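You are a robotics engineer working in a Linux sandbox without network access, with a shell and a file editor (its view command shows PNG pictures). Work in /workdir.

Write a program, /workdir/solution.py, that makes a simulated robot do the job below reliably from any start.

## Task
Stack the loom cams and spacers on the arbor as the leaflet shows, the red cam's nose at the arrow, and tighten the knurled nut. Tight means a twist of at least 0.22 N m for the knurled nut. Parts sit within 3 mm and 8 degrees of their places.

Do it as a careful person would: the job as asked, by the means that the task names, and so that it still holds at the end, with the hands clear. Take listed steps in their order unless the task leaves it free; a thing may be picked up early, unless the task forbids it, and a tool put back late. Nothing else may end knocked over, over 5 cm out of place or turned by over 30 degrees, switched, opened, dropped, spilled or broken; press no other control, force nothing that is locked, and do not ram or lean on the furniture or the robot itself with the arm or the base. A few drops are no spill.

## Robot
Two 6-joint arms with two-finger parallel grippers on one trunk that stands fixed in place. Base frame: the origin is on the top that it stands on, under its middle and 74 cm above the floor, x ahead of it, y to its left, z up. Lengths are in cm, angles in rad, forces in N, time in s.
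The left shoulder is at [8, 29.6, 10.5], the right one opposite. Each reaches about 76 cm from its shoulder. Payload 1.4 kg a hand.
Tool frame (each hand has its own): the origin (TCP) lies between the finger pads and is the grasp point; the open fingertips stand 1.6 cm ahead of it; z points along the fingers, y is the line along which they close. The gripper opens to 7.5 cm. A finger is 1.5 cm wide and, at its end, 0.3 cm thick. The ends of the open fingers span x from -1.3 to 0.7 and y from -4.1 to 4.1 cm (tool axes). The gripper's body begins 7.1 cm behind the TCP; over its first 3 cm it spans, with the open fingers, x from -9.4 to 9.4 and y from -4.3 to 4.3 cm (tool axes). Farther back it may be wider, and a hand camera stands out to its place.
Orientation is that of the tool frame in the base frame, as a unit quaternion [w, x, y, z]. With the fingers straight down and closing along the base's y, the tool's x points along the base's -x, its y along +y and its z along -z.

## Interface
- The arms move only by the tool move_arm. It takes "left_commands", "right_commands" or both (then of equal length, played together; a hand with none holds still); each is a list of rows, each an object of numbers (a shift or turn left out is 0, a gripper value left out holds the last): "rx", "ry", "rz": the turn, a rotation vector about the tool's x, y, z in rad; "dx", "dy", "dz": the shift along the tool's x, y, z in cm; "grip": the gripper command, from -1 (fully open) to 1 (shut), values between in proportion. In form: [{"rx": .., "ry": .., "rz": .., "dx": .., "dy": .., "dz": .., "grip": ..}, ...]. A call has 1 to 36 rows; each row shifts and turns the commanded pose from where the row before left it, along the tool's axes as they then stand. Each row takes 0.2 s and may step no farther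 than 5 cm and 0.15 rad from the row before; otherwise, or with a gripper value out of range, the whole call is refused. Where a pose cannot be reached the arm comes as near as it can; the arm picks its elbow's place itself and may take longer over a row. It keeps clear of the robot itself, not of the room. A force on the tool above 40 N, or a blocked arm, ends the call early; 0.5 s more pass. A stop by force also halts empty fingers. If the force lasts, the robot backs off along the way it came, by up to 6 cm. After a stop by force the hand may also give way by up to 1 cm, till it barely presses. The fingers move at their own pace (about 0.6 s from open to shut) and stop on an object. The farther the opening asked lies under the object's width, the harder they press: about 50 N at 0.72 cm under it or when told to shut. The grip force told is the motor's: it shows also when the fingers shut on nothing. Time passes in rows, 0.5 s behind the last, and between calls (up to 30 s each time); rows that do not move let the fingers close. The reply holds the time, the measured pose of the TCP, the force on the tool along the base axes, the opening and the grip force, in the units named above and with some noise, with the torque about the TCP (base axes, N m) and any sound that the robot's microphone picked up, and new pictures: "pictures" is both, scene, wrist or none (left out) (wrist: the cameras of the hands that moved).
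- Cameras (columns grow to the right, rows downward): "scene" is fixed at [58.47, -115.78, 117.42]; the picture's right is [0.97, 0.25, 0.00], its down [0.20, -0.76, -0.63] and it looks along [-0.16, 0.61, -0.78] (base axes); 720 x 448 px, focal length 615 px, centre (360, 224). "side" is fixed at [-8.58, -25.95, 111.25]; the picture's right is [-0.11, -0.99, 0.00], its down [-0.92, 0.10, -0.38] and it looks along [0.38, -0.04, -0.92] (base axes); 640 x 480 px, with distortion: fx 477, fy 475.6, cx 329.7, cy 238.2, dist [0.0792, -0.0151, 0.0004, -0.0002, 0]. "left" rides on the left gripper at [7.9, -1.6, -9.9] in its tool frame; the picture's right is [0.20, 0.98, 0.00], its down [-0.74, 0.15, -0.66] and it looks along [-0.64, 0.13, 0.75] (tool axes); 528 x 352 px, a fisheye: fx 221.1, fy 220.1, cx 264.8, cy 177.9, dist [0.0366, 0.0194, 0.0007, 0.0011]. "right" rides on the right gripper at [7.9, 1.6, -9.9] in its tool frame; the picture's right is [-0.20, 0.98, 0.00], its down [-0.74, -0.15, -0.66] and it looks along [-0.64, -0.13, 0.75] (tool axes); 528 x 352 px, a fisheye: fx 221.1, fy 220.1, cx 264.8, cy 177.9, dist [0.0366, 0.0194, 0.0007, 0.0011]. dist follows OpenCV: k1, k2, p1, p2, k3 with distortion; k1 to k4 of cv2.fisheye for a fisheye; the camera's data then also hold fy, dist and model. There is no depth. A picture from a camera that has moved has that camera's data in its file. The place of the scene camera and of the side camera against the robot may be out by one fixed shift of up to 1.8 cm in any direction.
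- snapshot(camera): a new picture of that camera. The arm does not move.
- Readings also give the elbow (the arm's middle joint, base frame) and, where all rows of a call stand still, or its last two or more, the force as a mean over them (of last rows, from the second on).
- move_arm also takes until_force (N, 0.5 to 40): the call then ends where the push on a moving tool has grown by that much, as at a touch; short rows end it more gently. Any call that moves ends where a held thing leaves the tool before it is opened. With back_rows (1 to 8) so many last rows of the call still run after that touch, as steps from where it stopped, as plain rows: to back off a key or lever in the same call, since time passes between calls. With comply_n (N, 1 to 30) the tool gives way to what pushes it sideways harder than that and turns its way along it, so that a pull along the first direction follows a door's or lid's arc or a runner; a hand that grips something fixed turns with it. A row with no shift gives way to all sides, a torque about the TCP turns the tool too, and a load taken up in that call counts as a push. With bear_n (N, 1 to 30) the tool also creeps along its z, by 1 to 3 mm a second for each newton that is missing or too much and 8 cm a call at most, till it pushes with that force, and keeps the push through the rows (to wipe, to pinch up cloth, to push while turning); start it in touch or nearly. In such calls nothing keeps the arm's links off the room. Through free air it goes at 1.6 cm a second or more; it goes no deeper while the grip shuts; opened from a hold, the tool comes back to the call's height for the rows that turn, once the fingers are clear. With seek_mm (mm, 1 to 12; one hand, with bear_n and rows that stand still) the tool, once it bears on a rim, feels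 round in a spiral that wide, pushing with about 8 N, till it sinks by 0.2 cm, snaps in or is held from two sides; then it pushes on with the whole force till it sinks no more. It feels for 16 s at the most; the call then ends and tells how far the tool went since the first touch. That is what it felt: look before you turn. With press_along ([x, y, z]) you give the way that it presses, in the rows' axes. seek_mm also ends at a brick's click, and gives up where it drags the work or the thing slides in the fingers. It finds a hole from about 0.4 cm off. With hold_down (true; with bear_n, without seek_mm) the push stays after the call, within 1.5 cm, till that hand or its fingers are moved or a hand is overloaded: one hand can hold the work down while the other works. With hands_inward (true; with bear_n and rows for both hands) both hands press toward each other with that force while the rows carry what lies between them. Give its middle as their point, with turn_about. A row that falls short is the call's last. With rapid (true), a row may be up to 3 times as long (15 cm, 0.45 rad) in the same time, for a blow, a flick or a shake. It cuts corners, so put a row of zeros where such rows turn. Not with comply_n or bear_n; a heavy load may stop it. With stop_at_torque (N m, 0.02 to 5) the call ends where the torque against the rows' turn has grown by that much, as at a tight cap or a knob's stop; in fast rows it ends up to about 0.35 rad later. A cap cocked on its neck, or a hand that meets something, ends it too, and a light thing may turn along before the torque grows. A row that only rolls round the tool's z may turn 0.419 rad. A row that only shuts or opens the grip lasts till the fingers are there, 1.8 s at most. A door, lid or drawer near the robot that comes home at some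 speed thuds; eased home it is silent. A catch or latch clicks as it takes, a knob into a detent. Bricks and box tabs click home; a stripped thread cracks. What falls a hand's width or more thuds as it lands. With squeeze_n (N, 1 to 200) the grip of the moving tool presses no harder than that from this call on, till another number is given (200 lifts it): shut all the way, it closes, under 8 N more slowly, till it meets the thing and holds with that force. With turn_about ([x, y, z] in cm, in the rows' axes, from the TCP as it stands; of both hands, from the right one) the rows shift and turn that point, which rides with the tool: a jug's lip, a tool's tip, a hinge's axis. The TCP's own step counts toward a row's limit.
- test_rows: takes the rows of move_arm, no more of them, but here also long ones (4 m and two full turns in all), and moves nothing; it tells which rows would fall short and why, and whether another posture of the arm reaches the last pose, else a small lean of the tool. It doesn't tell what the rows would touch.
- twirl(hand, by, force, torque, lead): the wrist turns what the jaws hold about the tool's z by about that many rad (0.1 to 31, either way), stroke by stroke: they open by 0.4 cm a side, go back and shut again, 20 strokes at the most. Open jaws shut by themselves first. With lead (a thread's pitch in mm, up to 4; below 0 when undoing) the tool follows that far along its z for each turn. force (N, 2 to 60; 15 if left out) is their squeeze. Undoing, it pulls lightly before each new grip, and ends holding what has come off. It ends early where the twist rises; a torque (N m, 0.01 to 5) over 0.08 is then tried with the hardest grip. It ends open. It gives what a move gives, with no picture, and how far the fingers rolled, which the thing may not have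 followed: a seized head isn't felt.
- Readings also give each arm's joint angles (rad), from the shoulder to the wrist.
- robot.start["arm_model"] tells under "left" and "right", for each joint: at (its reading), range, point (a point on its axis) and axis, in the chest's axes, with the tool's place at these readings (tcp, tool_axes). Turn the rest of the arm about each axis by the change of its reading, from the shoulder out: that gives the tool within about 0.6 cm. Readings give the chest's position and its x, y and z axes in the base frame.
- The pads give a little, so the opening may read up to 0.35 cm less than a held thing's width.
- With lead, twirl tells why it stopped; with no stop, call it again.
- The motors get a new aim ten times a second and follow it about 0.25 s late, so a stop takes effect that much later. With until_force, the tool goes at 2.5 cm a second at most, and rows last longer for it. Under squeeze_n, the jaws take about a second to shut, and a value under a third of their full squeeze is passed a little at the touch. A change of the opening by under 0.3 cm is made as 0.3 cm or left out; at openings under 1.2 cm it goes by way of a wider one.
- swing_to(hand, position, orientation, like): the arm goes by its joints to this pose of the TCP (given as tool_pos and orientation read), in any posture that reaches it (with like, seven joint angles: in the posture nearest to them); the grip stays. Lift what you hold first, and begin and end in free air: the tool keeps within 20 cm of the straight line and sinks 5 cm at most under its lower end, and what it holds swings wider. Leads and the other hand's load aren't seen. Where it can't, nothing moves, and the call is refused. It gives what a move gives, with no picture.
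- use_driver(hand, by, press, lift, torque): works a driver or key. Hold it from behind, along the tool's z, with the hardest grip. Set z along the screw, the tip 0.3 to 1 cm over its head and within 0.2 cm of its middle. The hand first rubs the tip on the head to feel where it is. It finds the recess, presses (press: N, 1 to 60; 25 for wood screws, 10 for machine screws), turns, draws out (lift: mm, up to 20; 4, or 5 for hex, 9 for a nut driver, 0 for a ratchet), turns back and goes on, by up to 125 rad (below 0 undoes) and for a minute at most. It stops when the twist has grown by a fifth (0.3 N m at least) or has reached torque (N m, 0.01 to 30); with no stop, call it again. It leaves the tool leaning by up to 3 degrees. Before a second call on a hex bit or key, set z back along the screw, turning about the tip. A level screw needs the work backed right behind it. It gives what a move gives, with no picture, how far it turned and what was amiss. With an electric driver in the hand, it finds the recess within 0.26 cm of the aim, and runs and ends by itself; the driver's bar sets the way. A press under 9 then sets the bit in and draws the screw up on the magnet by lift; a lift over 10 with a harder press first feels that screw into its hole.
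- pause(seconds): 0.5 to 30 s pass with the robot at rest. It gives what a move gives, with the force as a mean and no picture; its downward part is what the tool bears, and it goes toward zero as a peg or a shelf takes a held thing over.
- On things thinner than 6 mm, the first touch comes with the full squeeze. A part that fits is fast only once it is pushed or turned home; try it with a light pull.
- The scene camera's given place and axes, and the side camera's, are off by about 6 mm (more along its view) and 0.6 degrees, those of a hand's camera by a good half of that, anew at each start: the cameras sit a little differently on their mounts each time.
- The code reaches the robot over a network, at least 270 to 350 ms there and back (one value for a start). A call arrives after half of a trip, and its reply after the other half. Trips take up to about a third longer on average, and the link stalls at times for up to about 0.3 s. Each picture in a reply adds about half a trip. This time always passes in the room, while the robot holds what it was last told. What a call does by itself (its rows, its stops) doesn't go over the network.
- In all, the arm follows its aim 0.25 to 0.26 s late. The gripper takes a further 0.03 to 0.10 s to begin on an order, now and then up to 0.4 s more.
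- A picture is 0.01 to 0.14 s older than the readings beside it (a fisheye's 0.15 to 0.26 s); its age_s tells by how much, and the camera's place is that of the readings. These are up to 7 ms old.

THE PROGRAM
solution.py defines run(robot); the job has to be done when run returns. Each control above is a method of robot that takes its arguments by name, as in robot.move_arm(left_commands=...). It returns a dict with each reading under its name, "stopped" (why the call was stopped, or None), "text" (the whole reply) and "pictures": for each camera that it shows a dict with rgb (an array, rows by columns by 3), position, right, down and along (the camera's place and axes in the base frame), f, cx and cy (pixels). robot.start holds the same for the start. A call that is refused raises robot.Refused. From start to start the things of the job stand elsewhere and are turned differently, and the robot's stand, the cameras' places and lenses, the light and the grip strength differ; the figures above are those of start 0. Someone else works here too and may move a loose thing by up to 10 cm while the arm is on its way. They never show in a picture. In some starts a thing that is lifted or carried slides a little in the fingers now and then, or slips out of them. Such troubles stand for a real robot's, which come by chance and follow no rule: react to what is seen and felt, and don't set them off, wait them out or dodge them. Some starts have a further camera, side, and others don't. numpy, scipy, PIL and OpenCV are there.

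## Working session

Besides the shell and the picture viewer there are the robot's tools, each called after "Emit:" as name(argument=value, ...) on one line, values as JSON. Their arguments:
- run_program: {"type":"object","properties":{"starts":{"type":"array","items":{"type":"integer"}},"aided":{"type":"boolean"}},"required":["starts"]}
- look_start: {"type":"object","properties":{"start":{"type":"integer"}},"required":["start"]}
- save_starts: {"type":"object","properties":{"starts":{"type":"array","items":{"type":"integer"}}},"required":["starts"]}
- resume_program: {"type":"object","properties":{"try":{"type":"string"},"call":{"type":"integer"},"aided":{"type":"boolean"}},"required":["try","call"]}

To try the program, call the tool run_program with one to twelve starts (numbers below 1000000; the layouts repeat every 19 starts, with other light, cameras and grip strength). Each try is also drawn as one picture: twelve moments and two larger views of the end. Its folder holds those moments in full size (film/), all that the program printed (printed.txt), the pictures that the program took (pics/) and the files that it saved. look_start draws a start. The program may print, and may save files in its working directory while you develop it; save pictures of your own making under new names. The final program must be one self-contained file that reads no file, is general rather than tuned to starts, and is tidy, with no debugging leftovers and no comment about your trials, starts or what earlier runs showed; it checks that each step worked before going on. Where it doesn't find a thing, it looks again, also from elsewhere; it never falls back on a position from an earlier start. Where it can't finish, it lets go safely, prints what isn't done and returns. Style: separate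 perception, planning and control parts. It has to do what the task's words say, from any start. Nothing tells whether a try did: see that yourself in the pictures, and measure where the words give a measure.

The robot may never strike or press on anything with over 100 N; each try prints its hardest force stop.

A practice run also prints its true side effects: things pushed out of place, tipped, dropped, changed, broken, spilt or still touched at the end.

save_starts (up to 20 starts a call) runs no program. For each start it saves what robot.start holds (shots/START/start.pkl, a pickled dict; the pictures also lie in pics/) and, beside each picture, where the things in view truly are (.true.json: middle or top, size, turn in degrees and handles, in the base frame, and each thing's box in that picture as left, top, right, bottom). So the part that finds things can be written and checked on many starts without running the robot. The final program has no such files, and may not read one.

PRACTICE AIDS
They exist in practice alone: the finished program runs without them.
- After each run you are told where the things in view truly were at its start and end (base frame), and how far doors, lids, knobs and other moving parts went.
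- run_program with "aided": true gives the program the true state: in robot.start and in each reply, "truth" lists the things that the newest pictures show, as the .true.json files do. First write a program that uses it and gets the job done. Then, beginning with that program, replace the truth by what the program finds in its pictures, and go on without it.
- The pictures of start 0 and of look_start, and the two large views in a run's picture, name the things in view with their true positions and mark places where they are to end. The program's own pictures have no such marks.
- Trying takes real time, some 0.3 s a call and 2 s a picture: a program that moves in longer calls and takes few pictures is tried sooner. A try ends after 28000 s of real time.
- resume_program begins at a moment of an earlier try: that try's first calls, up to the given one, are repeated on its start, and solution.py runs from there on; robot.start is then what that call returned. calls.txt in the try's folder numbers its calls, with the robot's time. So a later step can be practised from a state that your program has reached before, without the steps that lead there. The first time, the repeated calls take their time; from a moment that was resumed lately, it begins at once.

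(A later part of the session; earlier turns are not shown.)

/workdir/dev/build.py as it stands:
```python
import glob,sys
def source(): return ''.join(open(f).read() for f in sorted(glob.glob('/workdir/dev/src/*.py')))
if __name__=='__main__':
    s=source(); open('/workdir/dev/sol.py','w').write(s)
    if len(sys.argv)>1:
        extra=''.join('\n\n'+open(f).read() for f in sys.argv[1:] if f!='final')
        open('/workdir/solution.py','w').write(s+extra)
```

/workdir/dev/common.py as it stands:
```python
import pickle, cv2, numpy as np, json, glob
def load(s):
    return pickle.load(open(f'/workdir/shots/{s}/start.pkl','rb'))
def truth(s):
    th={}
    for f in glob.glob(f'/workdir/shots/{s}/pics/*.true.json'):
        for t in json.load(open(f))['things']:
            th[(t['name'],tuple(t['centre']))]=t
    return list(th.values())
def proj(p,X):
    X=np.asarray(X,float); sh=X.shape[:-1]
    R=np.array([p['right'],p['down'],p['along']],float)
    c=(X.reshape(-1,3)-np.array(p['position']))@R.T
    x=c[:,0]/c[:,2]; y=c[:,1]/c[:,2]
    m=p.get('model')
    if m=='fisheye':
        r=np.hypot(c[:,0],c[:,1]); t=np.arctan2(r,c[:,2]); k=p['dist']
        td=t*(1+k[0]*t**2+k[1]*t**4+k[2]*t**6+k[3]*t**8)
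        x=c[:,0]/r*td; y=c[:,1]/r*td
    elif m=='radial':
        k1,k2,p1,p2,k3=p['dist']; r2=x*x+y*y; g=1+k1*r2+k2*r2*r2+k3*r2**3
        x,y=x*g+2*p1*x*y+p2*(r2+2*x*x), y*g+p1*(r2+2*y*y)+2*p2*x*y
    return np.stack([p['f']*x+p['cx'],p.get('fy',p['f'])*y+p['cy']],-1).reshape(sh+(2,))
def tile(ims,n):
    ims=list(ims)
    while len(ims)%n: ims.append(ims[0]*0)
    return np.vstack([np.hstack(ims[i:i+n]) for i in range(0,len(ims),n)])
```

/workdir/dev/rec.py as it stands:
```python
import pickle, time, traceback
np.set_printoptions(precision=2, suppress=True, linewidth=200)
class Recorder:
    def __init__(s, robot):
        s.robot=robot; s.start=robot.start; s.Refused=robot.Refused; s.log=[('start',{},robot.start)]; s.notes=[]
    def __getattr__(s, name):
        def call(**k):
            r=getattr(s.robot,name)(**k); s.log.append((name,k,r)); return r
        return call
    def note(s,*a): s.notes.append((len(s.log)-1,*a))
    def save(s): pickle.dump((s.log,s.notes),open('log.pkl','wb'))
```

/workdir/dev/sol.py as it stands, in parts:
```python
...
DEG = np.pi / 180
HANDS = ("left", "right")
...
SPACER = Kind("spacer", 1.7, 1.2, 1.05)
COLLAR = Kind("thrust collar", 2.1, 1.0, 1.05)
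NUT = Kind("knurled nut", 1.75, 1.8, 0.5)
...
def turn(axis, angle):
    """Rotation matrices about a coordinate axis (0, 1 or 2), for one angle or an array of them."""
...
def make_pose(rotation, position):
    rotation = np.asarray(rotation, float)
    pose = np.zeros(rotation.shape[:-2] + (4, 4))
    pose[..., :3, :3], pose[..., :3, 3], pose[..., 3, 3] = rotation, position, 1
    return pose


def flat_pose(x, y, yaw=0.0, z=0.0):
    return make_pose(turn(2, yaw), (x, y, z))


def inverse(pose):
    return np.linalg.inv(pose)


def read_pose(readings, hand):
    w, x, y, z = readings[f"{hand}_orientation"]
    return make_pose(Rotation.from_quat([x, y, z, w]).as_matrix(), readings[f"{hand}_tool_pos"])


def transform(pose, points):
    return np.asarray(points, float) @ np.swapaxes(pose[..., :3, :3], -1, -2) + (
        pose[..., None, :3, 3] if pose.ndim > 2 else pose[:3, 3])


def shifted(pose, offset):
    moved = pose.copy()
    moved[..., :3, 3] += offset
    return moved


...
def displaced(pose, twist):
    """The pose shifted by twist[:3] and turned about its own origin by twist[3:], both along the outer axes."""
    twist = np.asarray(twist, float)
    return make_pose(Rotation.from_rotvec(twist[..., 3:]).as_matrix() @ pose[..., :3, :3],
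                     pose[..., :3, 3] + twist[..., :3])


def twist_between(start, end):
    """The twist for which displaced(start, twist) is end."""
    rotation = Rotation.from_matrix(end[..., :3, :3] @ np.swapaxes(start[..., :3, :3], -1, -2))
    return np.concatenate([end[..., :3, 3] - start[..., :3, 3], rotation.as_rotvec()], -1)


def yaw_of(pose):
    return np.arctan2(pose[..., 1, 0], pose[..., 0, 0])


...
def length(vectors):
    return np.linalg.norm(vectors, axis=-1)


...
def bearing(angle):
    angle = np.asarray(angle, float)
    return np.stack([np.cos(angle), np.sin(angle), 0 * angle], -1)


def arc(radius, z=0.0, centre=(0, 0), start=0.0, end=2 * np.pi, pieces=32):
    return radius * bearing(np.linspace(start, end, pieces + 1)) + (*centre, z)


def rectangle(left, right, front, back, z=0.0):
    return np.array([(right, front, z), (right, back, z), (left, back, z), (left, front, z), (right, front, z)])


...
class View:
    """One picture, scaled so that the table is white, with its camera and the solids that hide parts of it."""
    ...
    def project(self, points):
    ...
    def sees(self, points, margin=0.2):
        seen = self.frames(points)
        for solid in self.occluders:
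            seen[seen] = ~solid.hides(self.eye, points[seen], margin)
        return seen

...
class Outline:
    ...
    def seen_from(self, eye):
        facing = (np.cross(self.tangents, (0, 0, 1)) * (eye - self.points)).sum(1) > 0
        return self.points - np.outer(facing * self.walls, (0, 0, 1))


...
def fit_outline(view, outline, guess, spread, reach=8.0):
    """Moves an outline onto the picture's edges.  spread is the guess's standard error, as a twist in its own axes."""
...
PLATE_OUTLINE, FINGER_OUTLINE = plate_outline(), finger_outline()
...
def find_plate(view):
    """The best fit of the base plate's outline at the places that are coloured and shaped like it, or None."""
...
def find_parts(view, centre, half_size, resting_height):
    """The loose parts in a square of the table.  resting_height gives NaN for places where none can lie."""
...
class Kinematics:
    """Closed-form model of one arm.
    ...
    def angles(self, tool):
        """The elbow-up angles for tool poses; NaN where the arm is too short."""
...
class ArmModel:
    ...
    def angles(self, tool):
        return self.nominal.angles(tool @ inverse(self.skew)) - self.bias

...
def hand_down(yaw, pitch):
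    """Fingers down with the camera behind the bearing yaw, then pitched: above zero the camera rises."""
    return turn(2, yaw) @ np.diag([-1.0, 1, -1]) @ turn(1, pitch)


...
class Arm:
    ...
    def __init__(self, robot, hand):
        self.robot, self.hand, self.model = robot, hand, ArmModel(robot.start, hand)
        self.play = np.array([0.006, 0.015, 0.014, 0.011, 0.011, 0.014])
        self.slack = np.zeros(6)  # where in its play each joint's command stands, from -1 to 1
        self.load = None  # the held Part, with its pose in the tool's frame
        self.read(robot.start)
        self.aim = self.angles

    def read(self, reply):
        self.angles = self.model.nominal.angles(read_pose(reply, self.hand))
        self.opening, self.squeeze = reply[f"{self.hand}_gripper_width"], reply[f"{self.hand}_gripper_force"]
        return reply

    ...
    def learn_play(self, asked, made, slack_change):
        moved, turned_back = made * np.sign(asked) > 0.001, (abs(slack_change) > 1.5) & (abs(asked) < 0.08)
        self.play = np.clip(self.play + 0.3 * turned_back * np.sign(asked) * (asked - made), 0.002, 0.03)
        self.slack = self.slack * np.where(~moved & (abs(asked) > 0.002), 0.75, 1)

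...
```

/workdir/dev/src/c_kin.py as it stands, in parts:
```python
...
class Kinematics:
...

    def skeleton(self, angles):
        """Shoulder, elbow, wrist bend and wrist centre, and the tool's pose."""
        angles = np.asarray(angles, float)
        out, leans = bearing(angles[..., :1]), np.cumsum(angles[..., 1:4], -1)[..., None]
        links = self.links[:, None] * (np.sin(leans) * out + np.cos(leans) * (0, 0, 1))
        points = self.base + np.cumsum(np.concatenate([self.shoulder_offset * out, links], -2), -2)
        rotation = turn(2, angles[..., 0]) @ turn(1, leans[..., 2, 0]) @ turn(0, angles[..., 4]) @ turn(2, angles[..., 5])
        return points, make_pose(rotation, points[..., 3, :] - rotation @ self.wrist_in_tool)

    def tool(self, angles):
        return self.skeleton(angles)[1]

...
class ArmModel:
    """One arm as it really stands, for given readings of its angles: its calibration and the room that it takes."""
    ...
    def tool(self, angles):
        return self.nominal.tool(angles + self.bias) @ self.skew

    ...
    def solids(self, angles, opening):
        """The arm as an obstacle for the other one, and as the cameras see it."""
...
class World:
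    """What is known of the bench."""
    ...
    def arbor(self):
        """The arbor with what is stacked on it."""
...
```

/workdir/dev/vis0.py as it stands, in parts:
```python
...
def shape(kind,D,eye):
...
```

```bash
cd /workdir; export OMP_NUM_THREADS=1 OPENBLAS_NUM_THREADS=1
cat > dev/t_play.py <<'E'
import sys,pickle,glob; sys.path.insert(0,'/workdir/dev')
from sol import *
np.set_printoptions(precision=0,suppress=True,linewidth=200,formatter={'float':lambda x:f'{x:5.0f}'})
def seq(path):
    log,notes=pickle.load(open(path,'rb')); st=log[0][2]; out={h:[] for h in HANDS}
    K={h:Kinematics(st,h) for h in HANDS}; C={h:read_pose(st,h) for h in HANDS}
    for i,(n,k,r) in enumerate(log):
        if n!='move_arm': continue
        for h in HANDS:
            if h+'_commands' in k:
                cs=[]
                for row in k[h+'_commands']: C[h]=C[h]@displaced(np.eye(4),[row.get(a,0) for a in('dx','dy','dz','rx','ry','rz')]); cs.append(K[h].angles(C[h]))
                out[h].append((i,np.array(cs),K[h].angles(read_pose(r,h)),K[h].offsets+K[h].signs*np.array(r[h+'_joint angles'])[K[h].JOINTS]))
    return out
if __name__=='__main__':
  for f,h,a,b in (('008_start4','right',0,14),('008_start12','right',0,11),('008_start0','left',0,12)):
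    S=seq(f'/workdir/runs/{f}/log.pkl')[h]; print(f)
    for (i0,c0,q0,_),(i,c,q,qj) in list(zip(S,S[1:]))[a:b]:
        print(f'{i:3d} {len(c):2d} dc',1000*(c[-1]-c0[-1]),'dq',1000*(q-q0),'sl',1000*(c[-1]-q))
    print(q/DEG,np.std([1000*(x[2]-x[3]) for x in S],0))
E
python dev/t_play.py
```

```text
008_start4
 56 28 dc [  626   421  -299    77  -234   938] dq [  609   391  -263    49  -207   909] sl [    9    19   -24    15   -17    21]
 57 28 dc [  594   376  -262    56  -201   878] dq [  597   378  -274    63  -195   888] sl [    6    18   -11     7   -23    11]
 58  2 dc [    8   -36    47   -31   -10   -18] dq [    4    -4    26   -13   -16     0] sl [   10   -13     9   -11   -17    -7]
 59  2 dc [    5    -1   -31    23    28   -13] dq [    7    -1    -3     1     1    -5] sl [    8   -13   -18    11     9   -15]
 60  2 dc [  -14     6    -4     2     4    31] dq [   -4    -1    -0    -0     2     8] sl [   -2    -6   -22    13    11     8]
 61  3 dc [   -5   -31    43     9    -5   -30] dq [   -2   -13    17     9    -1    -8] sl [   -5   -24     4    13     7   -15]
 62  2 dc [   -3   -11     3   -24     5    26] dq [   -0    -4     0    -1     1     1] sl [   -7   -31     7   -10    11    11]
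 63  2 dc [   -4    -7     6    -5    -3     5] dq [   -1    -7     0    -3    -0     6] sl [  -10   -31    13   -12     8    10]
 64  2 dc [   -3    -0     6     9     3   -28] dq [   -5    -6    12    -1     1    -3] sl [   -8   -26     7    -2    10   -16]
 65  2 dc [   14    36   -38    16    -8    -1] dq [    6    -1     3    -2    -2    -2] sl [    1    11   -33    16     4   -15]
 66  2 dc [  -12    10   -17     4     9    11] dq [   -6     5   -38    12     0    -1] sl [   -5    16   -12     8    13    -2]
 68 25 dc [  324  -209   193   -36   202 -1306] dq [  315  -165   159   -18   203 -1282] sl [    4   -28    22    -9    12   -26]
 69 25 dc [  328  -181   163   -14   209 -1338] dq [  325  -188   170   -13   206 -1338] sl [    7   -21    15   -10    15   -25]
 70 24 dc [  240     5   143    15   183 -1038] dq [  239   -33   149    -6   182 -1048] sl [    7    18     9    11    16   -15]
[   89     6    80    92    10  -108] [    1     1     2     1     1     1]
008_start12
 56 23 dc [  572   537  -518    43  -152  -304] dq [  559   509  -492    16  -134  -306] sl [   10    17   -14    11    -9   -12]
 57 22 dc [  511   462  -446    19  -118  -276] dq [  513   451  -432    12  -116  -275] sl [    7    27   -28    18   -11   -13]
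 58  2 dc [    2     6    -1     2    -0    32] dq [    4     7   -14     7    -0     7] sl [    5    27   -14    12   -11    12]
 59  2 dc [  -14   -12    41   -27     0   -29] dq [   -7    -3    20    -7    -1    -0] sl [   -2    17     7    -8    -9   -17]
 60  2 dc [   14    14   -30    20    15    -6] dq [    6     6    -3     4     2    -8] sl [    6    25   -20     8     3   -14]
 61  2 dc [   -7   -34    -3   -20   -13    34] dq [   -2     0   -26     1    -2     8] sl [    0    -9     3   -13    -8    11]
 62  3 dc [  -13    31   -27    45    -5   -36] dq [   -9     2    -2    12    -4   -16] sl [   -4    20   -22    20    -9    -9]
 63  3 dc [   -2     2   -27    16     6    29] dq [   -1    -1   -29    25     2     2] sl [   -5    23   -19    12    -5    17]
 64  2 dc [   -1     3    29   -40    -6     4] dq [   -1    -1     6   -11    -0     4] sl [   -5    27     4   -16   -11    17]
 65  2 dc [    0     8   -28    32    -1    -3] dq [   -1     4    -7     3     0     3] sl [   -3    32   -16    13   -12    11]
 66  2 dc [    6     0    26    -7    -1   -26] dq [    2    12     6    -4    -3    -2] sl [    1    20     4     9   -10   -13]
[   61    42    26    91   -15   -33] [    1     2     3     2     1     1]
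008_start0
  5 23 dc [ -485   508  -593    92  -146  -258] dq [ -484   480  -600    60  -140  -232] sl [  -10    13   -13    14   -17   -13]
  6 22 dc [ -441   444  -552    69  -131  -208] dq [ -441   459  -599    96  -135  -211] sl [  -10    -3    34   -13   -14   -11]
  7  3 dc [   -2   -55    98   -51    28    -2] dq [   -0   -13    98   -34     6    -1] sl [  -11   -44    34   -31     8   -11]
  8  4 dc [   -1   -22   -35    -6    -1    -0] dq [   -1   -35     9   -18     1     0] sl [  -11   -31   -10   -19     7   -12]
  9  2 dc [    0    58   -29    39   -12    -1] dq [   -1     6    -9     5    -1     1] sl [  -10    21   -29    15    -4   -14]
 10  2 dc [    7    11   -13    10     2    -2] dq [    0     7   -20     6    -3    -2] sl [   -3    26   -23    19     1   -14]
 11  3 dc [   21    30   -72    39    17    42] dq [    8    50  -109    58     4    12] sl [   10     5    14     0    14    16]
 12  2 dc [    7   -63    68   -43     4     2] dq [    9   -12    43   -11     8    10] sl [    8   -46    40   -32    10     8]
 13  3 dc [  -11   -12   -38   -11   -27   -37] dq [   -1   -25     7   -26    -4   -14] sl [   -1   -32    -6   -17   -14   -15]
 14  2 dc [   -1    67   -12    49    -0    31] dq [   -1    16   -29    18    -3     8] sl [   -2    18    11    14   -11     8]
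 15  2 dc [    2     1    61    -0    25   -26] dq [   -1     8    37    11     3    -7] sl [    1    10    34     3    11   -11]
 16  3 dc [   10   -67   -43   -51    -8    26] dq [    6     6   -63     4     7     1] sl [    6   -63    55   -52    -4    14]
[  -72    40    12    97   -15   -25] [    1     3     7     4     1     1]
```

```bash
cd /workdir; export OMP_NUM_THREADS=1 OPENBLAS_NUM_THREADS=1
cat > dev/e2.py <<'E'
def run(robot):
    R=Recorder(robot); st=R.start
    K={h:Kinematics(st,h) for h in HANDS}; C={h:K[h].angles(read_pose(st,h)) for h in HANDS}
    def go(paths,tag):
        k={}
        for h in HANDS:
            P=K[h].tool(np.vstack([C[h],paths[h]])); C[h]=paths[h][-1]
            k[h+'_commands']=[dict(zip(("dx","dy","dz","rx","ry","rz"),map(float,s))) for s in twist_between(np.eye(4),inverse(P[:-1])@P[1:])]
        r=R.move_arm(**k); R.note(tag,{h:C[h].copy() for h in HANDS},{h:K[h].offsets+K[h].signs*np.array(r[h+'_joint angles'])[K[h].JOINTS] for h in HANDS})
    def rel(d,tag): go({h:C[h]+np.atleast_2d(d) for h in HANDS},tag)
    G={h:K[h].angles(make_pose(hand_down(K[h].side*.6,0),K[h].base*(1,1,0)+27*bearing(K[h].side*.6)+(0,0,14))) for h in HANDS}
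    go({h:np.linspace(C[h],G[h],25)[1:] for h in HANDS},'go')
    S=np.array([1,1,1,-1,1,1])*np.array([1.5,4,4,3,3,3])*1e-3
    for sg,n in((1,12),(-1,20),(1,20)):
        for i in range(n): rel([S*sg,S*sg],'stair')
    rel(np.zeros((15,6)),'wait')
    rng=np.random.default_rng(1); base={h:C[h].copy() for h in HANDS}
    D=np.array([.02,.06,.06,-.06,.04,.04])
    for name,prof in(('fast',[1,1,.5,0,0]),('slow',[1,1,.8,.6,.4,.25,.1,0,0]),('dither',[.7,.7,-.6,-.6,.5,.5,-.42,-.42,.34,.34,-.27,-.27,.2,.2,-.14,-.14,.07,0,0])):
        for i in range(7):
            o=rng.normal(0,.006,6); go({h:base[h]+o+np.outer(prof,-D) for h in HANDS},name)
    R.save()
E
python dev/build.py dev/rec.py dev/e2.py
```

```text
(no output)
```

Emit:
run_program(starts=[4], aided=true)

```text
start 4: the program ran to its end; ended at 138 s after 75 calls; force stops 0; side effects: none; picture: runs/009_start4/film.png
truly, at the start (base frame, cm): loom cam middle [31.8, 12.9, 0.6], turned -145.0 degrees; cam spacer middle [0.8, 8.9, 0.6], turned 9.0 degrees; loom cam middle [26.9, -27.5, 0.6], turned 126.0 degrees; cam spacer middle [28.7, 30.2, 0.6], turned -46.0 degrees; loom cam middle [27.2, 41.7, 0.6], turned -73.0 degrees; cam spacer middle [4.9, -15.4, 0.6], turned -170.0 degrees; loom cam middle [30.2, 1.1, 0.6], turned -78.0 degrees; thrust collar middle [36.0, -9.7, 0.5], turned -43.0 degrees; knurled nut middle [40.1, -32.5, 0.9], turned -72.0 degrees; cam leaflet middle [54.0, 14.7, 13.3], turned -96.0 degrees
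truly, at the end (base frame, cm): loom cam middle [31.8, 12.9, 0.6], turned -145.0 degrees; cam spacer middle [0.8, 8.9, 0.6], turned 9.0 degrees; loom cam middle [26.9, -27.5, 0.6], turned 126.0 degrees; cam spacer middle [28.7, 30.2, 0.6], turned -46.0 degrees; loom cam middle [27.2, 41.7, 0.6], turned -73.0 degrees; cam spacer middle [4.9, -15.4, 0.6], turned -170.0 degrees; loom cam middle [30.2, 1.1, 0.6], turned -78.0 degrees; thrust collar middle [36.0, -9.7, 0.5], turned -43.0 degrees; knurled nut middle [40.1, -32.5, 0.9], turned -72.0 degrees; cam leaflet middle [54.0, 14.7, 13.3], turned -96.0 degrees
```

```bash
cd /workdir; cat > /tmp/t.py <<'E'
import pickle,numpy as np
np.set_printoptions(linewidth=250,formatter={'float':lambda x:f'{x:3.0f}'})
log,N=pickle.load(open('runs/009_start4/log.pkl','rb'))
for h in('left','right'):
    print(h,'stair slack')
    A=np.array([1000*(n[2][h]-n[3][h]) for n in N if n[1] in('stair','wait')])
    for j in range(6): print(A[:,j])
    for t in('fast','slow','dither'):
        A=np.array([1000*(n[2][h]-n[3][h]) for n in N if n[1]==t]); print(t,A.mean(0),A.std(0).round(1).tolist())
E
python /tmp/t.py
```

```text
left stair slack
[  9  10  11  11  10   9  10  10   9   9   9  11   9   8   7   5   4   3   3   2   0  -1   1  -2  -2  -3  -5  -6  -7  -8  -6  -7  -6  -4  -3  -1   0   2   3   1   2   4   4   6   7   7   8  10  11  11  10  11  11]
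[-21 -17 -13 -11  -5  -1   1   5   9  13  17  14  10   6   2  -2  -6 -10 -12 -16 -20 -24 -21 -25 -24 -24 -23 -24 -22 -26 -27 -27 -20 -16 -12  -8  -6   0   2   6  10  14  18  14  18  13  17  16  14  15  14  18  18]
[ 13   8  12  16  15   9  11  13  10  12  16  17  13   9   5   1  -3  -7 -11 -12 -16 -14 -17 -15 -18 -18 -19 -17 -18 -12 -14 -14 -10  -6  -2   2   6  10  14   9  11  12   9  13  10  12  11  11  14  14  16  13  12]
[  7   4   1  -2  -3  -6 -11  -9 -10 -11 -11 -12 -11  -8  -5  -3   1   3   6   7  10  11  14  10  11  13  12  10  11   6   9  10   9   4   3   0  -2  -5  -8  -7 -10 -10  -8 -11  -7 -10  -9 -10 -10  -9 -12 -10 -10]
[  1   4   5   8  11  11  14  12  11  11  14  13  10   7   6   3   0  -3  -4  -7 -10 -13  -9 -12 -10 -13 -11 -14 -10 -13  -9 -12  -9  -6  -5  -2   1   4   6   9  10  13  12  12  15  13  16  15  13  16  15  18  15]
[ 10  13  16  10  12  13  12  15  10  11  14  12   9   6   3   0  -2  -5  -6  -9 -12 -10  -9 -12 -12 -13 -12 -14 -10 -11  -5  -8  -5  -2   1   4   5   8  11  14  12  13  12  12  15  15  18  14  11  11  14  17  10]
fast [  8  13  12 -14  18  14] [3.0, 2.0, 2.7, 2.2, 1.0, 2.4]
slow [  8  18   8  -9  17  15] [2.6, 3.0, 2.7, 2.6, 2.0, 2.6]
dither [  2  -2  -9   6   2   2] [1.5, 2.1, 1.0, 1.0, 1.2, 1.2]
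right stair slack
[ -6  -4  -2  -2  -0   1   1   0   2   3   3   6   5   1   2   0  -1   1  -2  -2  -3  -5  -5  -7  -8 -10  -7  -9 -10 -10  -4  -6  -4  -3  -3  -2  -2   1  -1   2   2   3   5   6   8   8  10   9   7   8   9   8   8]
[-18 -14 -10  -6  -3   1   5   9  13  17  16  13   9   5   1  -2  -6 -10 -14 -18 -20 -20 -24 -23 -27 -26 -28 -18 -19 -21 -20 -22 -18 -14 -12  -8  -4   0   4   8  12  11  15  12  16  15  19  12  16  18  16  13  13]
[ 11  13   9  13  12  12   7   6  10   2   6   8   4   0  -2  -8 -10 -14 -18 -15 -16 -20 -15 -19 -16 -15 -15 -17 -21 -20 -21 -18 -12  -8  -4   0   4   8  10  12   9  13  14  16   8  12   7  11   8  11  13  10  10]
[ -7 -10  -8  -9 -10 -10  -6  -3  -6  -2  -5  -7  -5  -2  -1   4   5   8   9   9  10  11   7   8  10   6   7  10  11  11  10   8   5   2  -1  -2  -5  -8  -8  -9  -7 -10  -9 -11  -7  -8  -6  -9  -6  -9 -11 -10 -10]
[ 10  13  16  14  15  18  18  10  13  16  12  15  12   9   6   3  -0  -1  -4  -5  -8 -11 -14 -17 -12 -11 -14 -17 -18 -18 -12 -13 -10  -7  -6  -3  -0   3   4   7  10  13  16  14  17  15  18  17  13  16  14  14  14]
[ -6  -3   0   3   6   9  11  10  11  14  10  13  10   7   4   1  -2  -3  -6  -7 -10 -10  -9  -9 -12  -8  -9 -12  -8 -11 -11 -10  -7  -4  -1   2   5   6   9  10  12  11  14  12  15  11  14  17  10  13  14   8   8]
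fast [  6  12  12 -11  15  13] [1.6, 3.4, 3.1, 2.5, 1.2, 2.4]
slow [  8  17   9  -6  16  14] [2.2, 1.8, 1.9, 1.9, 0.6, 1.3]
dither [  0  -1  -9   4   1   1] [1.5, 2.5, 3.4, 1.6, 1.2, 1.7]
```

```bash
cd /workdir; export OMP_NUM_THREADS=1 OPENBLAS_NUM_THREADS=1
python - <<'E'
p='dev/src/e_ctl.py'; s=open(p).read()
s=s.replace("self.model.nominal.angles(read_pose(reply, self.hand))","self.model.nominal.from_readings(reply[f\"{self.hand}_joint angles\"])")
s=s.replace("self.play + 0.3 * turned_back","self.play + 0.15 * turned_back").replace("[0.006, 0.015, 0.014, 0.011, 0.011, 0.014]","[0.006, 0.017, 0.013, 0.010, 0.012, 0.012]")
open(p,'w').write(s)
p='dev/src/c_kin.py'; s=open(p).read()
s=s.replace('''    def skeleton(self, angles):''','''    def from_readings(self, readings):
        return self.offsets + self.signs * np.array(readings)[self.JOINTS]

    def skeleton(self, angles):''')
open(p,'w').write(s)
E
python dev/build.py
cat > dev/t_cal.py <<'E'
import sys,pickle,glob; sys.path.insert(0,'/workdir/dev')
from sol import *
np.set_printoptions(precision=2,suppress=True,linewidth=200)
OUT={}
for f in sorted(glob.glob('/workdir/runs/00[78]_*/log.pkl')):
    log,N=pickle.load(open(f,'rb')); st=log[0][2]; M={h:ArmModel(st,h) for h in HANDS}; W=World(*N[-1][2:]); O=[]; Q={h:M[h].nominal.from_readings(st[h+'_joint angles']) for h in HANDS}
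    for n in N:
        if n[1]=='mount': M[n[2]].mount=n[3]
        if n[1]!='view': continue
        i,_,h,_,slack,t,e0=n; r=log[i-1][2]
        for k in HANDS: Q[k]=M[k].nominal.from_readings(r[k+'_joint angles'])
        tool=read_pose(r,h); v=View(log[i][2]['pictures'][h],tool@M[h].mount,W.MAST+W.arbor()[2:]+[x for k in HANDS for x in M[k].solids(Q[k],7.5)],tool[:3,3])
        fit=find_plate(v); 
        if fit and fit.support>.45: fit=fit_outline(v,PLATE_OUTLINE,fit.pose,(1.5,1.5,1,.08,.08,.1),4)
        parts=find_parts(v,tool[:3,3],22,W.resting_height)
        O.append(dict(h=h,q=Q[h].copy(),tool=tool,slack=slack,fit=fit,parts=parts,eye=v.eye,cam=v.pose,i=i,e0=e0))
    OUT[f.split('/')[3]]=(O,M,W,st['truth'])
pickle.dump(OUT,open('/tmp/cal.pkl','wb'))
E
time python dev/t_cal.py
cat > /tmp/t.py <<'E'
import sys,pickle; sys.path.insert(0,'/workdir/dev')
from sol import *
np.set_printoptions(precision=2,suppress=True,linewidth=200)
OUT=pickle.load(open('/tmp/cal.pkl','rb'))
for k in list(OUT)[:3]:
    O,M,W,T=OUT[k]; P=flat_pose(*W.plate[:2,3],np.round(yaw_of(W.plate)/DEG/45)*45*DEG); print(k)
    for o in O:
        f=o['fit']
        if not f or f.support<.45 or f.in_sight<.6 or length(o['eye']-P[:3,3])>42: continue
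        true=P@inverse(f.pose)@o['tool']; e=twist_between(o['tool'],true); Rz=turn(2,-o['q'][0])
        print(o['h'][0],(o['q']/DEG).round(),f'{f.support:.2f}','pos',e[:3],'rot arm',Rz@e[3:]/DEG,'tool',o['tool'][:3,:3].T@e[3:]/DEG)
print(np.std([o['e0'] for k in OUT for o in OUT[k][0]],0),np.mean([o['e0'] for k in OUT for o in OUT[k][0]],0))
E
python /tmp/t.py
```

```text
007_start1
l [-72. -22. 101.  91. -28. -69.] 0.87 pos [-1.09 -0.68 -0.46] rot arm [ 3.04 -1.37  2.32] tool [-0.87 -3.32 -2.19]
l [ -5. -14.  99.  96.  19. -87.] 0.85 pos [-0.88  0.21 -0.67] rot arm [ 1.76 -0.5   1.57] tool [ 0.88 -1.78 -1.36]
l [-52. -21.  95.  93.   1.   6.] 0.82 pos [-1.31 -0.55 -0.57] rot arm [ 3.52 -1.33  2.92] tool [-4.21 -0.92 -2.02]
l [  7. -16. 100.  95.  18. -92.] 0.83 pos [-0.33  0.51 -0.98] rot arm [1.21 2.12 1.72] tool [-1.43 -1.29 -2.27]
l [-30. -15.  97.  96.  10. -99.] 0.84 pos [-0.95  0.08 -0.82] rot arm [ 2.74 -1.31  2.29] tool [ 2.07 -2.52 -1.95]
l [-55. -17.  97.  93.  -2. -17.] 0.91 pos [-1.11 -0.46 -0.76] rot arm [ 3.63 -1.5   2.56] tool [-3.32 -2.48 -2.18]
l [-75. -25.  98.  93.   5.  18.] 0.88 pos [-1.4  -0.67 -0.67] rot arm [ 3.47 -0.87  2.73] tool [-4.14  0.25 -1.73]
l [-30.  19.  86.  91.  -5.  19.] 0.80 pos [-1.01 -0.27 -0.6 ] rot arm [ 3.4 -2.4  1.1] tool [-3.51 -1.11 -2.22]
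l [ -3.   1. 107.  84.   3. -13.] 0.77 pos [-0.81  0.28 -0.86] rot arm [ 2.07 -2.87  1.02] tool [-1.11 -3.26 -1.3 ]
l [-22.  24.  78.  80.  14. -82.] 0.62 pos [ 0.22  0.4  -1.45] rot arm [-0.63  2.57  2.89] tool [-1.68  0.96 -3.4 ]
r [ 49.  26.  57.  91. -19. 108.] 0.81 pos [-0.98  0.19 -0.82] rot arm [ 0.74  0.76 -1.49] tool [0.38 0.49 1.72]
r [ 62.  31.  34.  93. -17. -32.] 0.57 pos [-1.75 -0.81 -0.88] rot arm [-0.6   0.11 -1.82] tool [1.22 0.4  1.43]
r [ 79.  13.  94.  74.  15. -91.] 0.88 pos [-1.32 -0.14 -0.99] rot arm [ 0.76 -0.87 -1.93] tool [ 0.37 -0.77  2.08]
008_start0
l [-72.  39.  13.  97. -15. -25.] 0.79 pos [-0.72 -0.94 -0.1 ] rot arm [-0.15 -3.4   2.11] tool [ 0.31 -2.95 -2.69]
l [-55.  48.  19.  81.  14.  23.] 0.74 pos [0.1  0.4  0.84] rot arm [-1.08 -1.91  1.04] tool [-0.49 -2.18 -0.95]
l [-63.  37.  28.  84.   3.   5.] 0.80 pos [-0.21 -0.59 -0.14] rot arm [-0.54 -3.21  2.71] tool [-1.19 -3.26 -2.44]
r [-17.  16.  72.  94. -21.  87.] 0.84 pos [ 0.96  0.38 -0.41] rot arm [ 1.2   0.74 -1.09] tool [0.25 1.24 1.26]
r [  3.   4.  86.  86. -20. 101.] 0.86 pos [ 1.76  1.12 -0.08] rot arm [ 0.12  2.41 -2.03] tool [ 1.52 -0.3   2.75]
r [ 47.  -2.  94.  90.  20. -83.] 0.85 pos [ 0.42  1.3  -0.49] rot arm [ 0.54 -1.75 -1.16] tool [ 1.16 -0.74  1.67]
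r [  36.  -11.  102.   82.   19. -110.] 0.88 pos [ 0.31  1.22 -0.3 ] rot arm [ 0.72 -2.42 -0.63] tool [2.16 0.1  1.45]
r [  43.  -21.  102.   94.   24. -103.] 0.86 pos [ 0.06  0.9  -0.33] rot arm [ 0.96 -3.25 -0.95] tool [ 2.7  -0.27  2.25]
r [ 47.  14.  80.  90.  24. -83.] 0.86 pos [ 0.51  1.34 -0.83] rot arm [ 0.21 -0.37 -0.97] tool [-0.09 -0.26  1.02]
r [ 48.   1.  88.  95.  17. -77.] 0.85 pos [ 0.22  1.56 -0.58] rot arm [-0.07 -1.85 -0.95] tool [ 1.45 -0.34  1.45]
008_start12
l [-43. -28. 105.  80. -19. -38.] 0.87 pos [ 1.71  0.88 -0.89] rot arm [2.4  3.05 1.64] tool [-4.13  0.69  0.43]
l [-57. -26. 111.  88. -22. 108.] 0.80 pos [ 1.96  1.38 -0.72] rot arm [1.73 2.06 1.24] tool [ 2.75  1.07 -0.17]
l [-26.  -4.  83.  95.  -2. -15.] 0.87 pos [ 1.26  0.54 -0.52] rot arm [2.97 2.56 1.16] tool [-3.63  1.7  -0.76]
l [  9.  -3.  93.  89.  20. -92.] 0.93 pos [ 1.6  -0.28 -0.93] rot arm [2.23 5.43 0.23] tool [-4.98 -2.38 -1.99]
l [-20.  -6.  93.  94.  14. -90.] 0.84 pos [ 1.62  0.62 -1.09] rot arm [2.45 4.16 1.06] tool [-3.79 -2.44 -2.04]
l [-60. -26. 108.  95. -15. 100.] 0.84 pos [ 1.94  1.4  -0.69] rot arm [1.91 1.95 1.05] tool [ 2.45  1.55 -0.41]
l [-44. -18.  98.  94.  -2. -22.] 0.90 pos [ 1.66  0.99 -0.7 ] rot arm [3.33 2.89 1.5 ] tool [-4.31  1.43 -1.02]
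l [-2. 13. 93. 91. -1.  5.] 0.78 pos [ 1.44  0.17 -0.05] rot arm [ 1.93  2.82 -0.17] tool [-1.63  2.99 -0.36]
r [ 61.  42.  26.  91. -14. -34.] 0.92 pos [ 1.61 -0.38 -1.32] rot arm [-2.39  2.69  0.94] tool [-0.11  3.58 -1.01]
r [70. 42. 17. 95.  4.  9.] 0.83 pos [ 1.98 -0.58 -1.17] rot arm [-2.68  3.64  0.49] tool [ 2.7   3.12 -1.9 ]
r [ 52.  35.  45.  94. -16. 111.] 0.92 pos [ 1.27 -0.6  -1.63] rot arm [-2.29  2.42  1.67] tool [ 1.89 -2.98 -1.18]
[0.2  0.2  0.32 0.01 0.01 0.01] [-0.02  0.   -0.03  0.    0.    0.  ]
real	1m18.159s
user	1m17.980s
sys	0m0.124s
```

```bash
cd /workdir; export OMP_NUM_THREADS=1 OPENBLAS_NUM_THREADS=1
cat > dev/t_cal2.py <<'E'
import sys,pickle; sys.path.insert(0,'/workdir/dev')
from sol import *
from scipy.optimize import least_squares
np.set_printoptions(precision=2,suppress=True,linewidth=220)
OUT=pickle.load(open('/tmp/cal.pkl','rb'))
NM={SPACER:'cam spacer',COLLAR:'thrust collar',NUT:'knurled nut'}
def data(k):
    O,M,W,T=OUT[k]; P=flat_pose(*W.plate[:2,3],np.round(yaw_of(W.plate)/DEG/45)*45*DEG); A=[];B=[]
    for o in O:
        f=o['fit']
        if f and f.support>.6 and f.in_sight>.6 and length(o['eye']-P[:3,3])<42: A.append((o['h'],o['q'],inverse(o['tool'])@f.pose,o['slack']))
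        for p in o['parts']:
            if p.certainty>.45 and length(p.pose[:3,3]-o['eye'])<28:
                c=[np.array(t['centre'])*(1,1,0)-1.2*p.kind.is_cam*bearing(t['yaw']*DEG) for t in T if t['name']==NM.get(p.kind,'loom cam')]; c=min(c,key=lambda c:length(c-p.pose[:3,3]))
                if length(c-p.pose[:3,3])<3.5: B.append((o['h'],o['q'],transform(inverse(o['tool']),transform(p.pose,(0,0,p.kind.height))),c+(0,0,p.kind.height),inverse(o['tool'])@o['cam'],o['slack']))
    return M,P,A,B
def solve(k,SP,useB=True,sel=None):
    M,P,A,B=data(k); n=len(SP)
    def tool(x,h,q,sl):
        y=x[2+n*HANDS.index(h):][:n]*SP; return M[h].nominal.tool(q+y[:6]+y[12:18]*sl+y[18:24]*(q-(0,0,1.5,1.5,0,0)))@displaced(np.eye(4),y[6:12])
    def parts(x):
        Pp=shifted(P,(*x[:2],0)); ra=np.array([twist_between(Pp,tool(x,h,q,sl)@o) for h,q,o,sl in A]); rb=[]
        for h,q,p,c,cam,sl in B:
            T=tool(x,h,q,sl); e=(T@cam)[:3,3]; d=transform(T,p)-e; rb.append((e+d*(c[2]-e[2])/d[2]-c)[:2])
        return ra,np.array(rb)
    def res(x):
        ra,rb=parts(x); ra=ra if sel is None else ra[sel(A)]
        return np.r_[(ra/(.15,.15,.15,.007,.007,.005)).ravel(),rb.ravel()/.2*useB,x[:2]/2,x[2:]]
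    r=least_squares(res,np.zeros(2+2*n),loss='soft_l1',f_scale=2,max_nfev=12); return r.x[2:].reshape(2,n)*SP,*parts(r.x),A,B
if __name__=='__main__':
  Z=[1e-6]*6
  for name,SP in dict(joints=[.04]*6+[.1]*3+[.006]*3+Z+Z,both=[.04]*6+[.4]*3+[.03]*3+Z+Z,slack=[.04]*6+[.4]*3+[.03]*3+[.006]*6+Z,gain=[.04]*6+[.4]*3+[.03]*3+[.006]*6+[.015]*6).items():
    R=[solve(k,np.array(SP)) for k in OUT]; ra=np.vstack([r[1] for r in R]); rb=np.vstack([r[2] for r in R]); ra[:,3:]/=DEG
    print(name,'rms',np.sqrt((ra**2).mean(0)),np.sqrt((rb**2).mean(0)),len(ra),len(rb))
    Y=np.vstack([r[0] for r in R])/np.r_[[DEG]*6,1,1,1,[DEG]*3,[DEG]*6,[.01]*6]; print('  mean',Y.mean(0)); print('  std ',Y.std(0))
    if name=='both': print(Y[::2,:12])
E
time python dev/t_cal2.py
```

```text
joints rms [0.15 0.23 0.19 0.55 0.8  0.28] [0.46 0.23] 121 111
  mean [-0.27  0.76  0.51 -0.61  0.09  0.08 -0.06 -0.01  0.02  0.09 -0.01  0.01 -0.   -0.    0.   -0.    0.    0.   -0.   -0.    0.    0.    0.    0.  ]
  std  [0.81 1.2  1.3  2.31 1.61 1.79 0.09 0.1  0.07 0.57 0.19 0.08 0.   0.   0.   0.   0.   0.   0.   0.   0.   0.   0.   0.  ]
both rms [0.14 0.19 0.2  0.55 0.78 0.29] [0.39 0.22] 121 111
  mean [-0.25  0.64  0.33 -0.36  0.03  0.05 -0.12 -0.07  0.14  0.13  0.06  0.12 -0.   -0.    0.   -0.    0.    0.   -0.   -0.    0.    0.    0.    0.  ]
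  std  [0.81 1.15 1.76 2.78 1.45 1.23 0.16 0.23 0.49 0.77 0.33 0.67 0.   0.   0.   0.   0.   0.   0.   0.   0.   0.   0.   0.  ]
[[-0.46 -0.56  1.43 -2.12 -1.66 -1.97 -0.07 -0.27  0.07 -1.39 -0.01 -0.67]
 [-0.54  1.5  -1.54 -2.59 -0.29 -2.18  0.27 -0.73 -0.29 -0.32 -0.23 -0.36]
 [-1.24  1.97 -1.98  3.3  -2.14 -1.54 -0.24 -0.06  0.77 -0.57 -0.15 -0.76]
 [-0.92 -0.69  2.07 -3.37 -1.04 -0.26 -0.27 -0.04 -0.47 -0.69  0.17 -0.09]
 [-1.78 -0.72  4.58 -7.74 -0.26 -0.42 -0.12  0.26 -1.3   0.26  0.41 -0.59]
 [ 0.63  0.11 -0.55  0.94  0.92  0.97 -0.26 -0.02  0.74 -0.41 -0.25  0.56]
 [ 0.02  0.47 -0.82  1.19 -0.26 -0.1  -0.31  0.01  0.74 -0.27 -0.14 -0.07]
 [-0.18  1.9  -1.3   3.51  1.25  3.18  0.11 -0.25  0.79  1.48  0.1   2.12]
 [ 0.9   0.43  0.54  0.48 -0.08 -0.78 -0.06 -0.13  0.46 -0.4  -0.26 -0.25]
 [-0.96  0.98 -0.29  0.16 -2.4   0.12 -0.16  0.08  0.25  0.26 -0.22 -0.05]
 [ 0.83 -0.78  0.49 -0.19  1.69 -0.01 -0.24 -0.01  0.57 -0.54 -0.29  0.01]]
slack rms [0.14 0.15 0.14 0.55 0.73 0.21] [0.34 0.19] 121 111
  mean [-0.24  0.58  0.44 -0.55 -0.06  0.02 -0.1  -0.07  0.1   0.17  0.09  0.1  -0.14 -0.05  0.03 -0.07 -0.    0.01  0.   -0.    0.    0.    0.    0.  ]
  std  [0.84 1.08 1.76 2.72 1.49 1.27 0.18 0.21 0.48 0.79 0.33 0.68 0.13 0.22 0.17 0.16 0.12 0.14 0.   0.   0.   0.   0.   0.  ]
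gain rms [0.13 0.12 0.11 0.5  0.71 0.21] [0.19 0.13] 121 111
  mean [-0.21  0.38  0.62 -0.73 -0.06 -0.01 -0.1  -0.06  0.1   0.13  0.08  0.08 -0.14 -0.04  0.01 -0.07 -0.01  0.    0.   -0.27 -0.17  0.13  0.09  0.26]
  std  [0.7  1.1  1.47 2.18 1.49 1.25 0.16 0.21 0.3  0.75 0.4  0.69 0.11 0.16 0.19 0.15 0.11 0.13 1.22 1.18 1.34 0.6  0.82 0.58]
real	0m33.356s
user	0m33.282s
sys	0m0.048s
```

```bash
cd /workdir; export OMP_NUM_THREADS=1 OPENBLAS_NUM_THREADS=1
cat > dev/show.py <<'E'
import sys; sys.path.insert(0,'/workdir/dev')
from sol import *
from common import tile
def overlay(v,items,centre=None,half=90,scale=3,text=''):
    im=cv2.resize(v.lens['rgb'][:,:,::-1],None,fx=scale,fy=scale,interpolation=cv2.INTER_CUBIC)
    for O,pose in items:
        P=transform(pose,O.seen_from(transform(inverse(pose),v.eye))) if isinstance(O,Outline) else transform(pose,O); s=v.sees(P)
        for u,ok in zip(v.project(P),s):
            x,y=np.round((u+.5)*scale-.5).astype(int)
            if 0<=x<im.shape[1]-1 and 0<=y<im.shape[0]-1: im[y:y+2,x:x+2]=(255,0,255) if ok or not isinstance(O,Outline) else (255,255,0)
    if centre is not None: im=cv2.getRectSubPix(im,(2*half*scale,)*2,tuple(map(float,v.project(np.array(centre,float))*scale)))
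    cv2.putText(im,text,(3,14),0,.5,(0,0,255)); return im
E
cat > /tmp/t.py <<'E'
import sys,pickle; sys.path.insert(0,'/workdir/dev')
from t_cal2 import *
from show import *
SP=np.array([.04]*6+[.4]*3+[.03]*3+[.006]*6+[.015]*6); L=[]
for k in OUT:
    x,ra,rb,A,B=solve(k,SP)
    for r,a in zip(ra,A): L.append((length(r[3:5])/DEG,k,r,a))
L.sort(key=lambda x:-x[0]); print(np.percentile([l[0] for l in L],[10,25,50,75,90])); ims=[]
for e,k,r,a in L[:6]:
    o=[o for o in OUT[k][0] if o['q'] is a[1]][0]; log,_=pickle.load(open(f'/workdir/runs/{k}/log.pkl','rb')); v=View(log[o['i']][2]['pictures'][o['h']],o['cam'],[],o['eye'])
    print(k,o['h'],r[:3],r[3:]/DEG,np.sqrt(np.diag(o['fit'].covariance))/np.r_[1,1,1,DEG,DEG,DEG],o['fit'].support)
    arb=np.vstack([arc(.45,14,pieces=10),rectangle(-.7,.7,-.7,.7,12)])
    ims.append(overlay(v,[(PLATE_OUTLINE,o['fit'].pose),(arb,o['fit'].pose)],transform(o['fit'].pose,(0,0,5)),85))
cv2.imwrite('/workdir/v/a.png',tile(ims,3))
E
python /tmp/t.py
```

```text
[0.16 0.28 0.5  0.83 1.25]
008_start17 left [-0.19  0.06 -0.21] [ 0.38 -3.59 -0.04] [0.01 0.03 0.03 0.27 0.28 0.23] 0.6190476190476191
007_start1 left [-0.28  0.09  0.08] [ 1.49 -2.77 -0.85] [0.02 0.04 0.04 0.28 0.24 0.19] 0.6188118811881188
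007_start1 left [0.06 0.04 0.09] [-0.35  2.12  0.08] [0.02 0.01 0.04 0.53 0.37 0.1 ] 0.8430493273542601
007_start1 left [-0.01 -0.23 -0.08] [1.54 1.24 0.27] [0.02 0.02 0.06 0.6  0.32 0.14] 0.7714285714285715
008_start0 right [-0.08 -0.08 -0.11] [ 0.99 -1.59  0.32] [0.02 0.03 0.06 0.62 0.61 0.24] 0.8553459119496856
008_start13 left [ 0.08 -0.03  0.07] [-0.74  1.6  -0.23] [0.02 0.01 0.05 0.63 0.35 0.11] 0.8655913978494624
```

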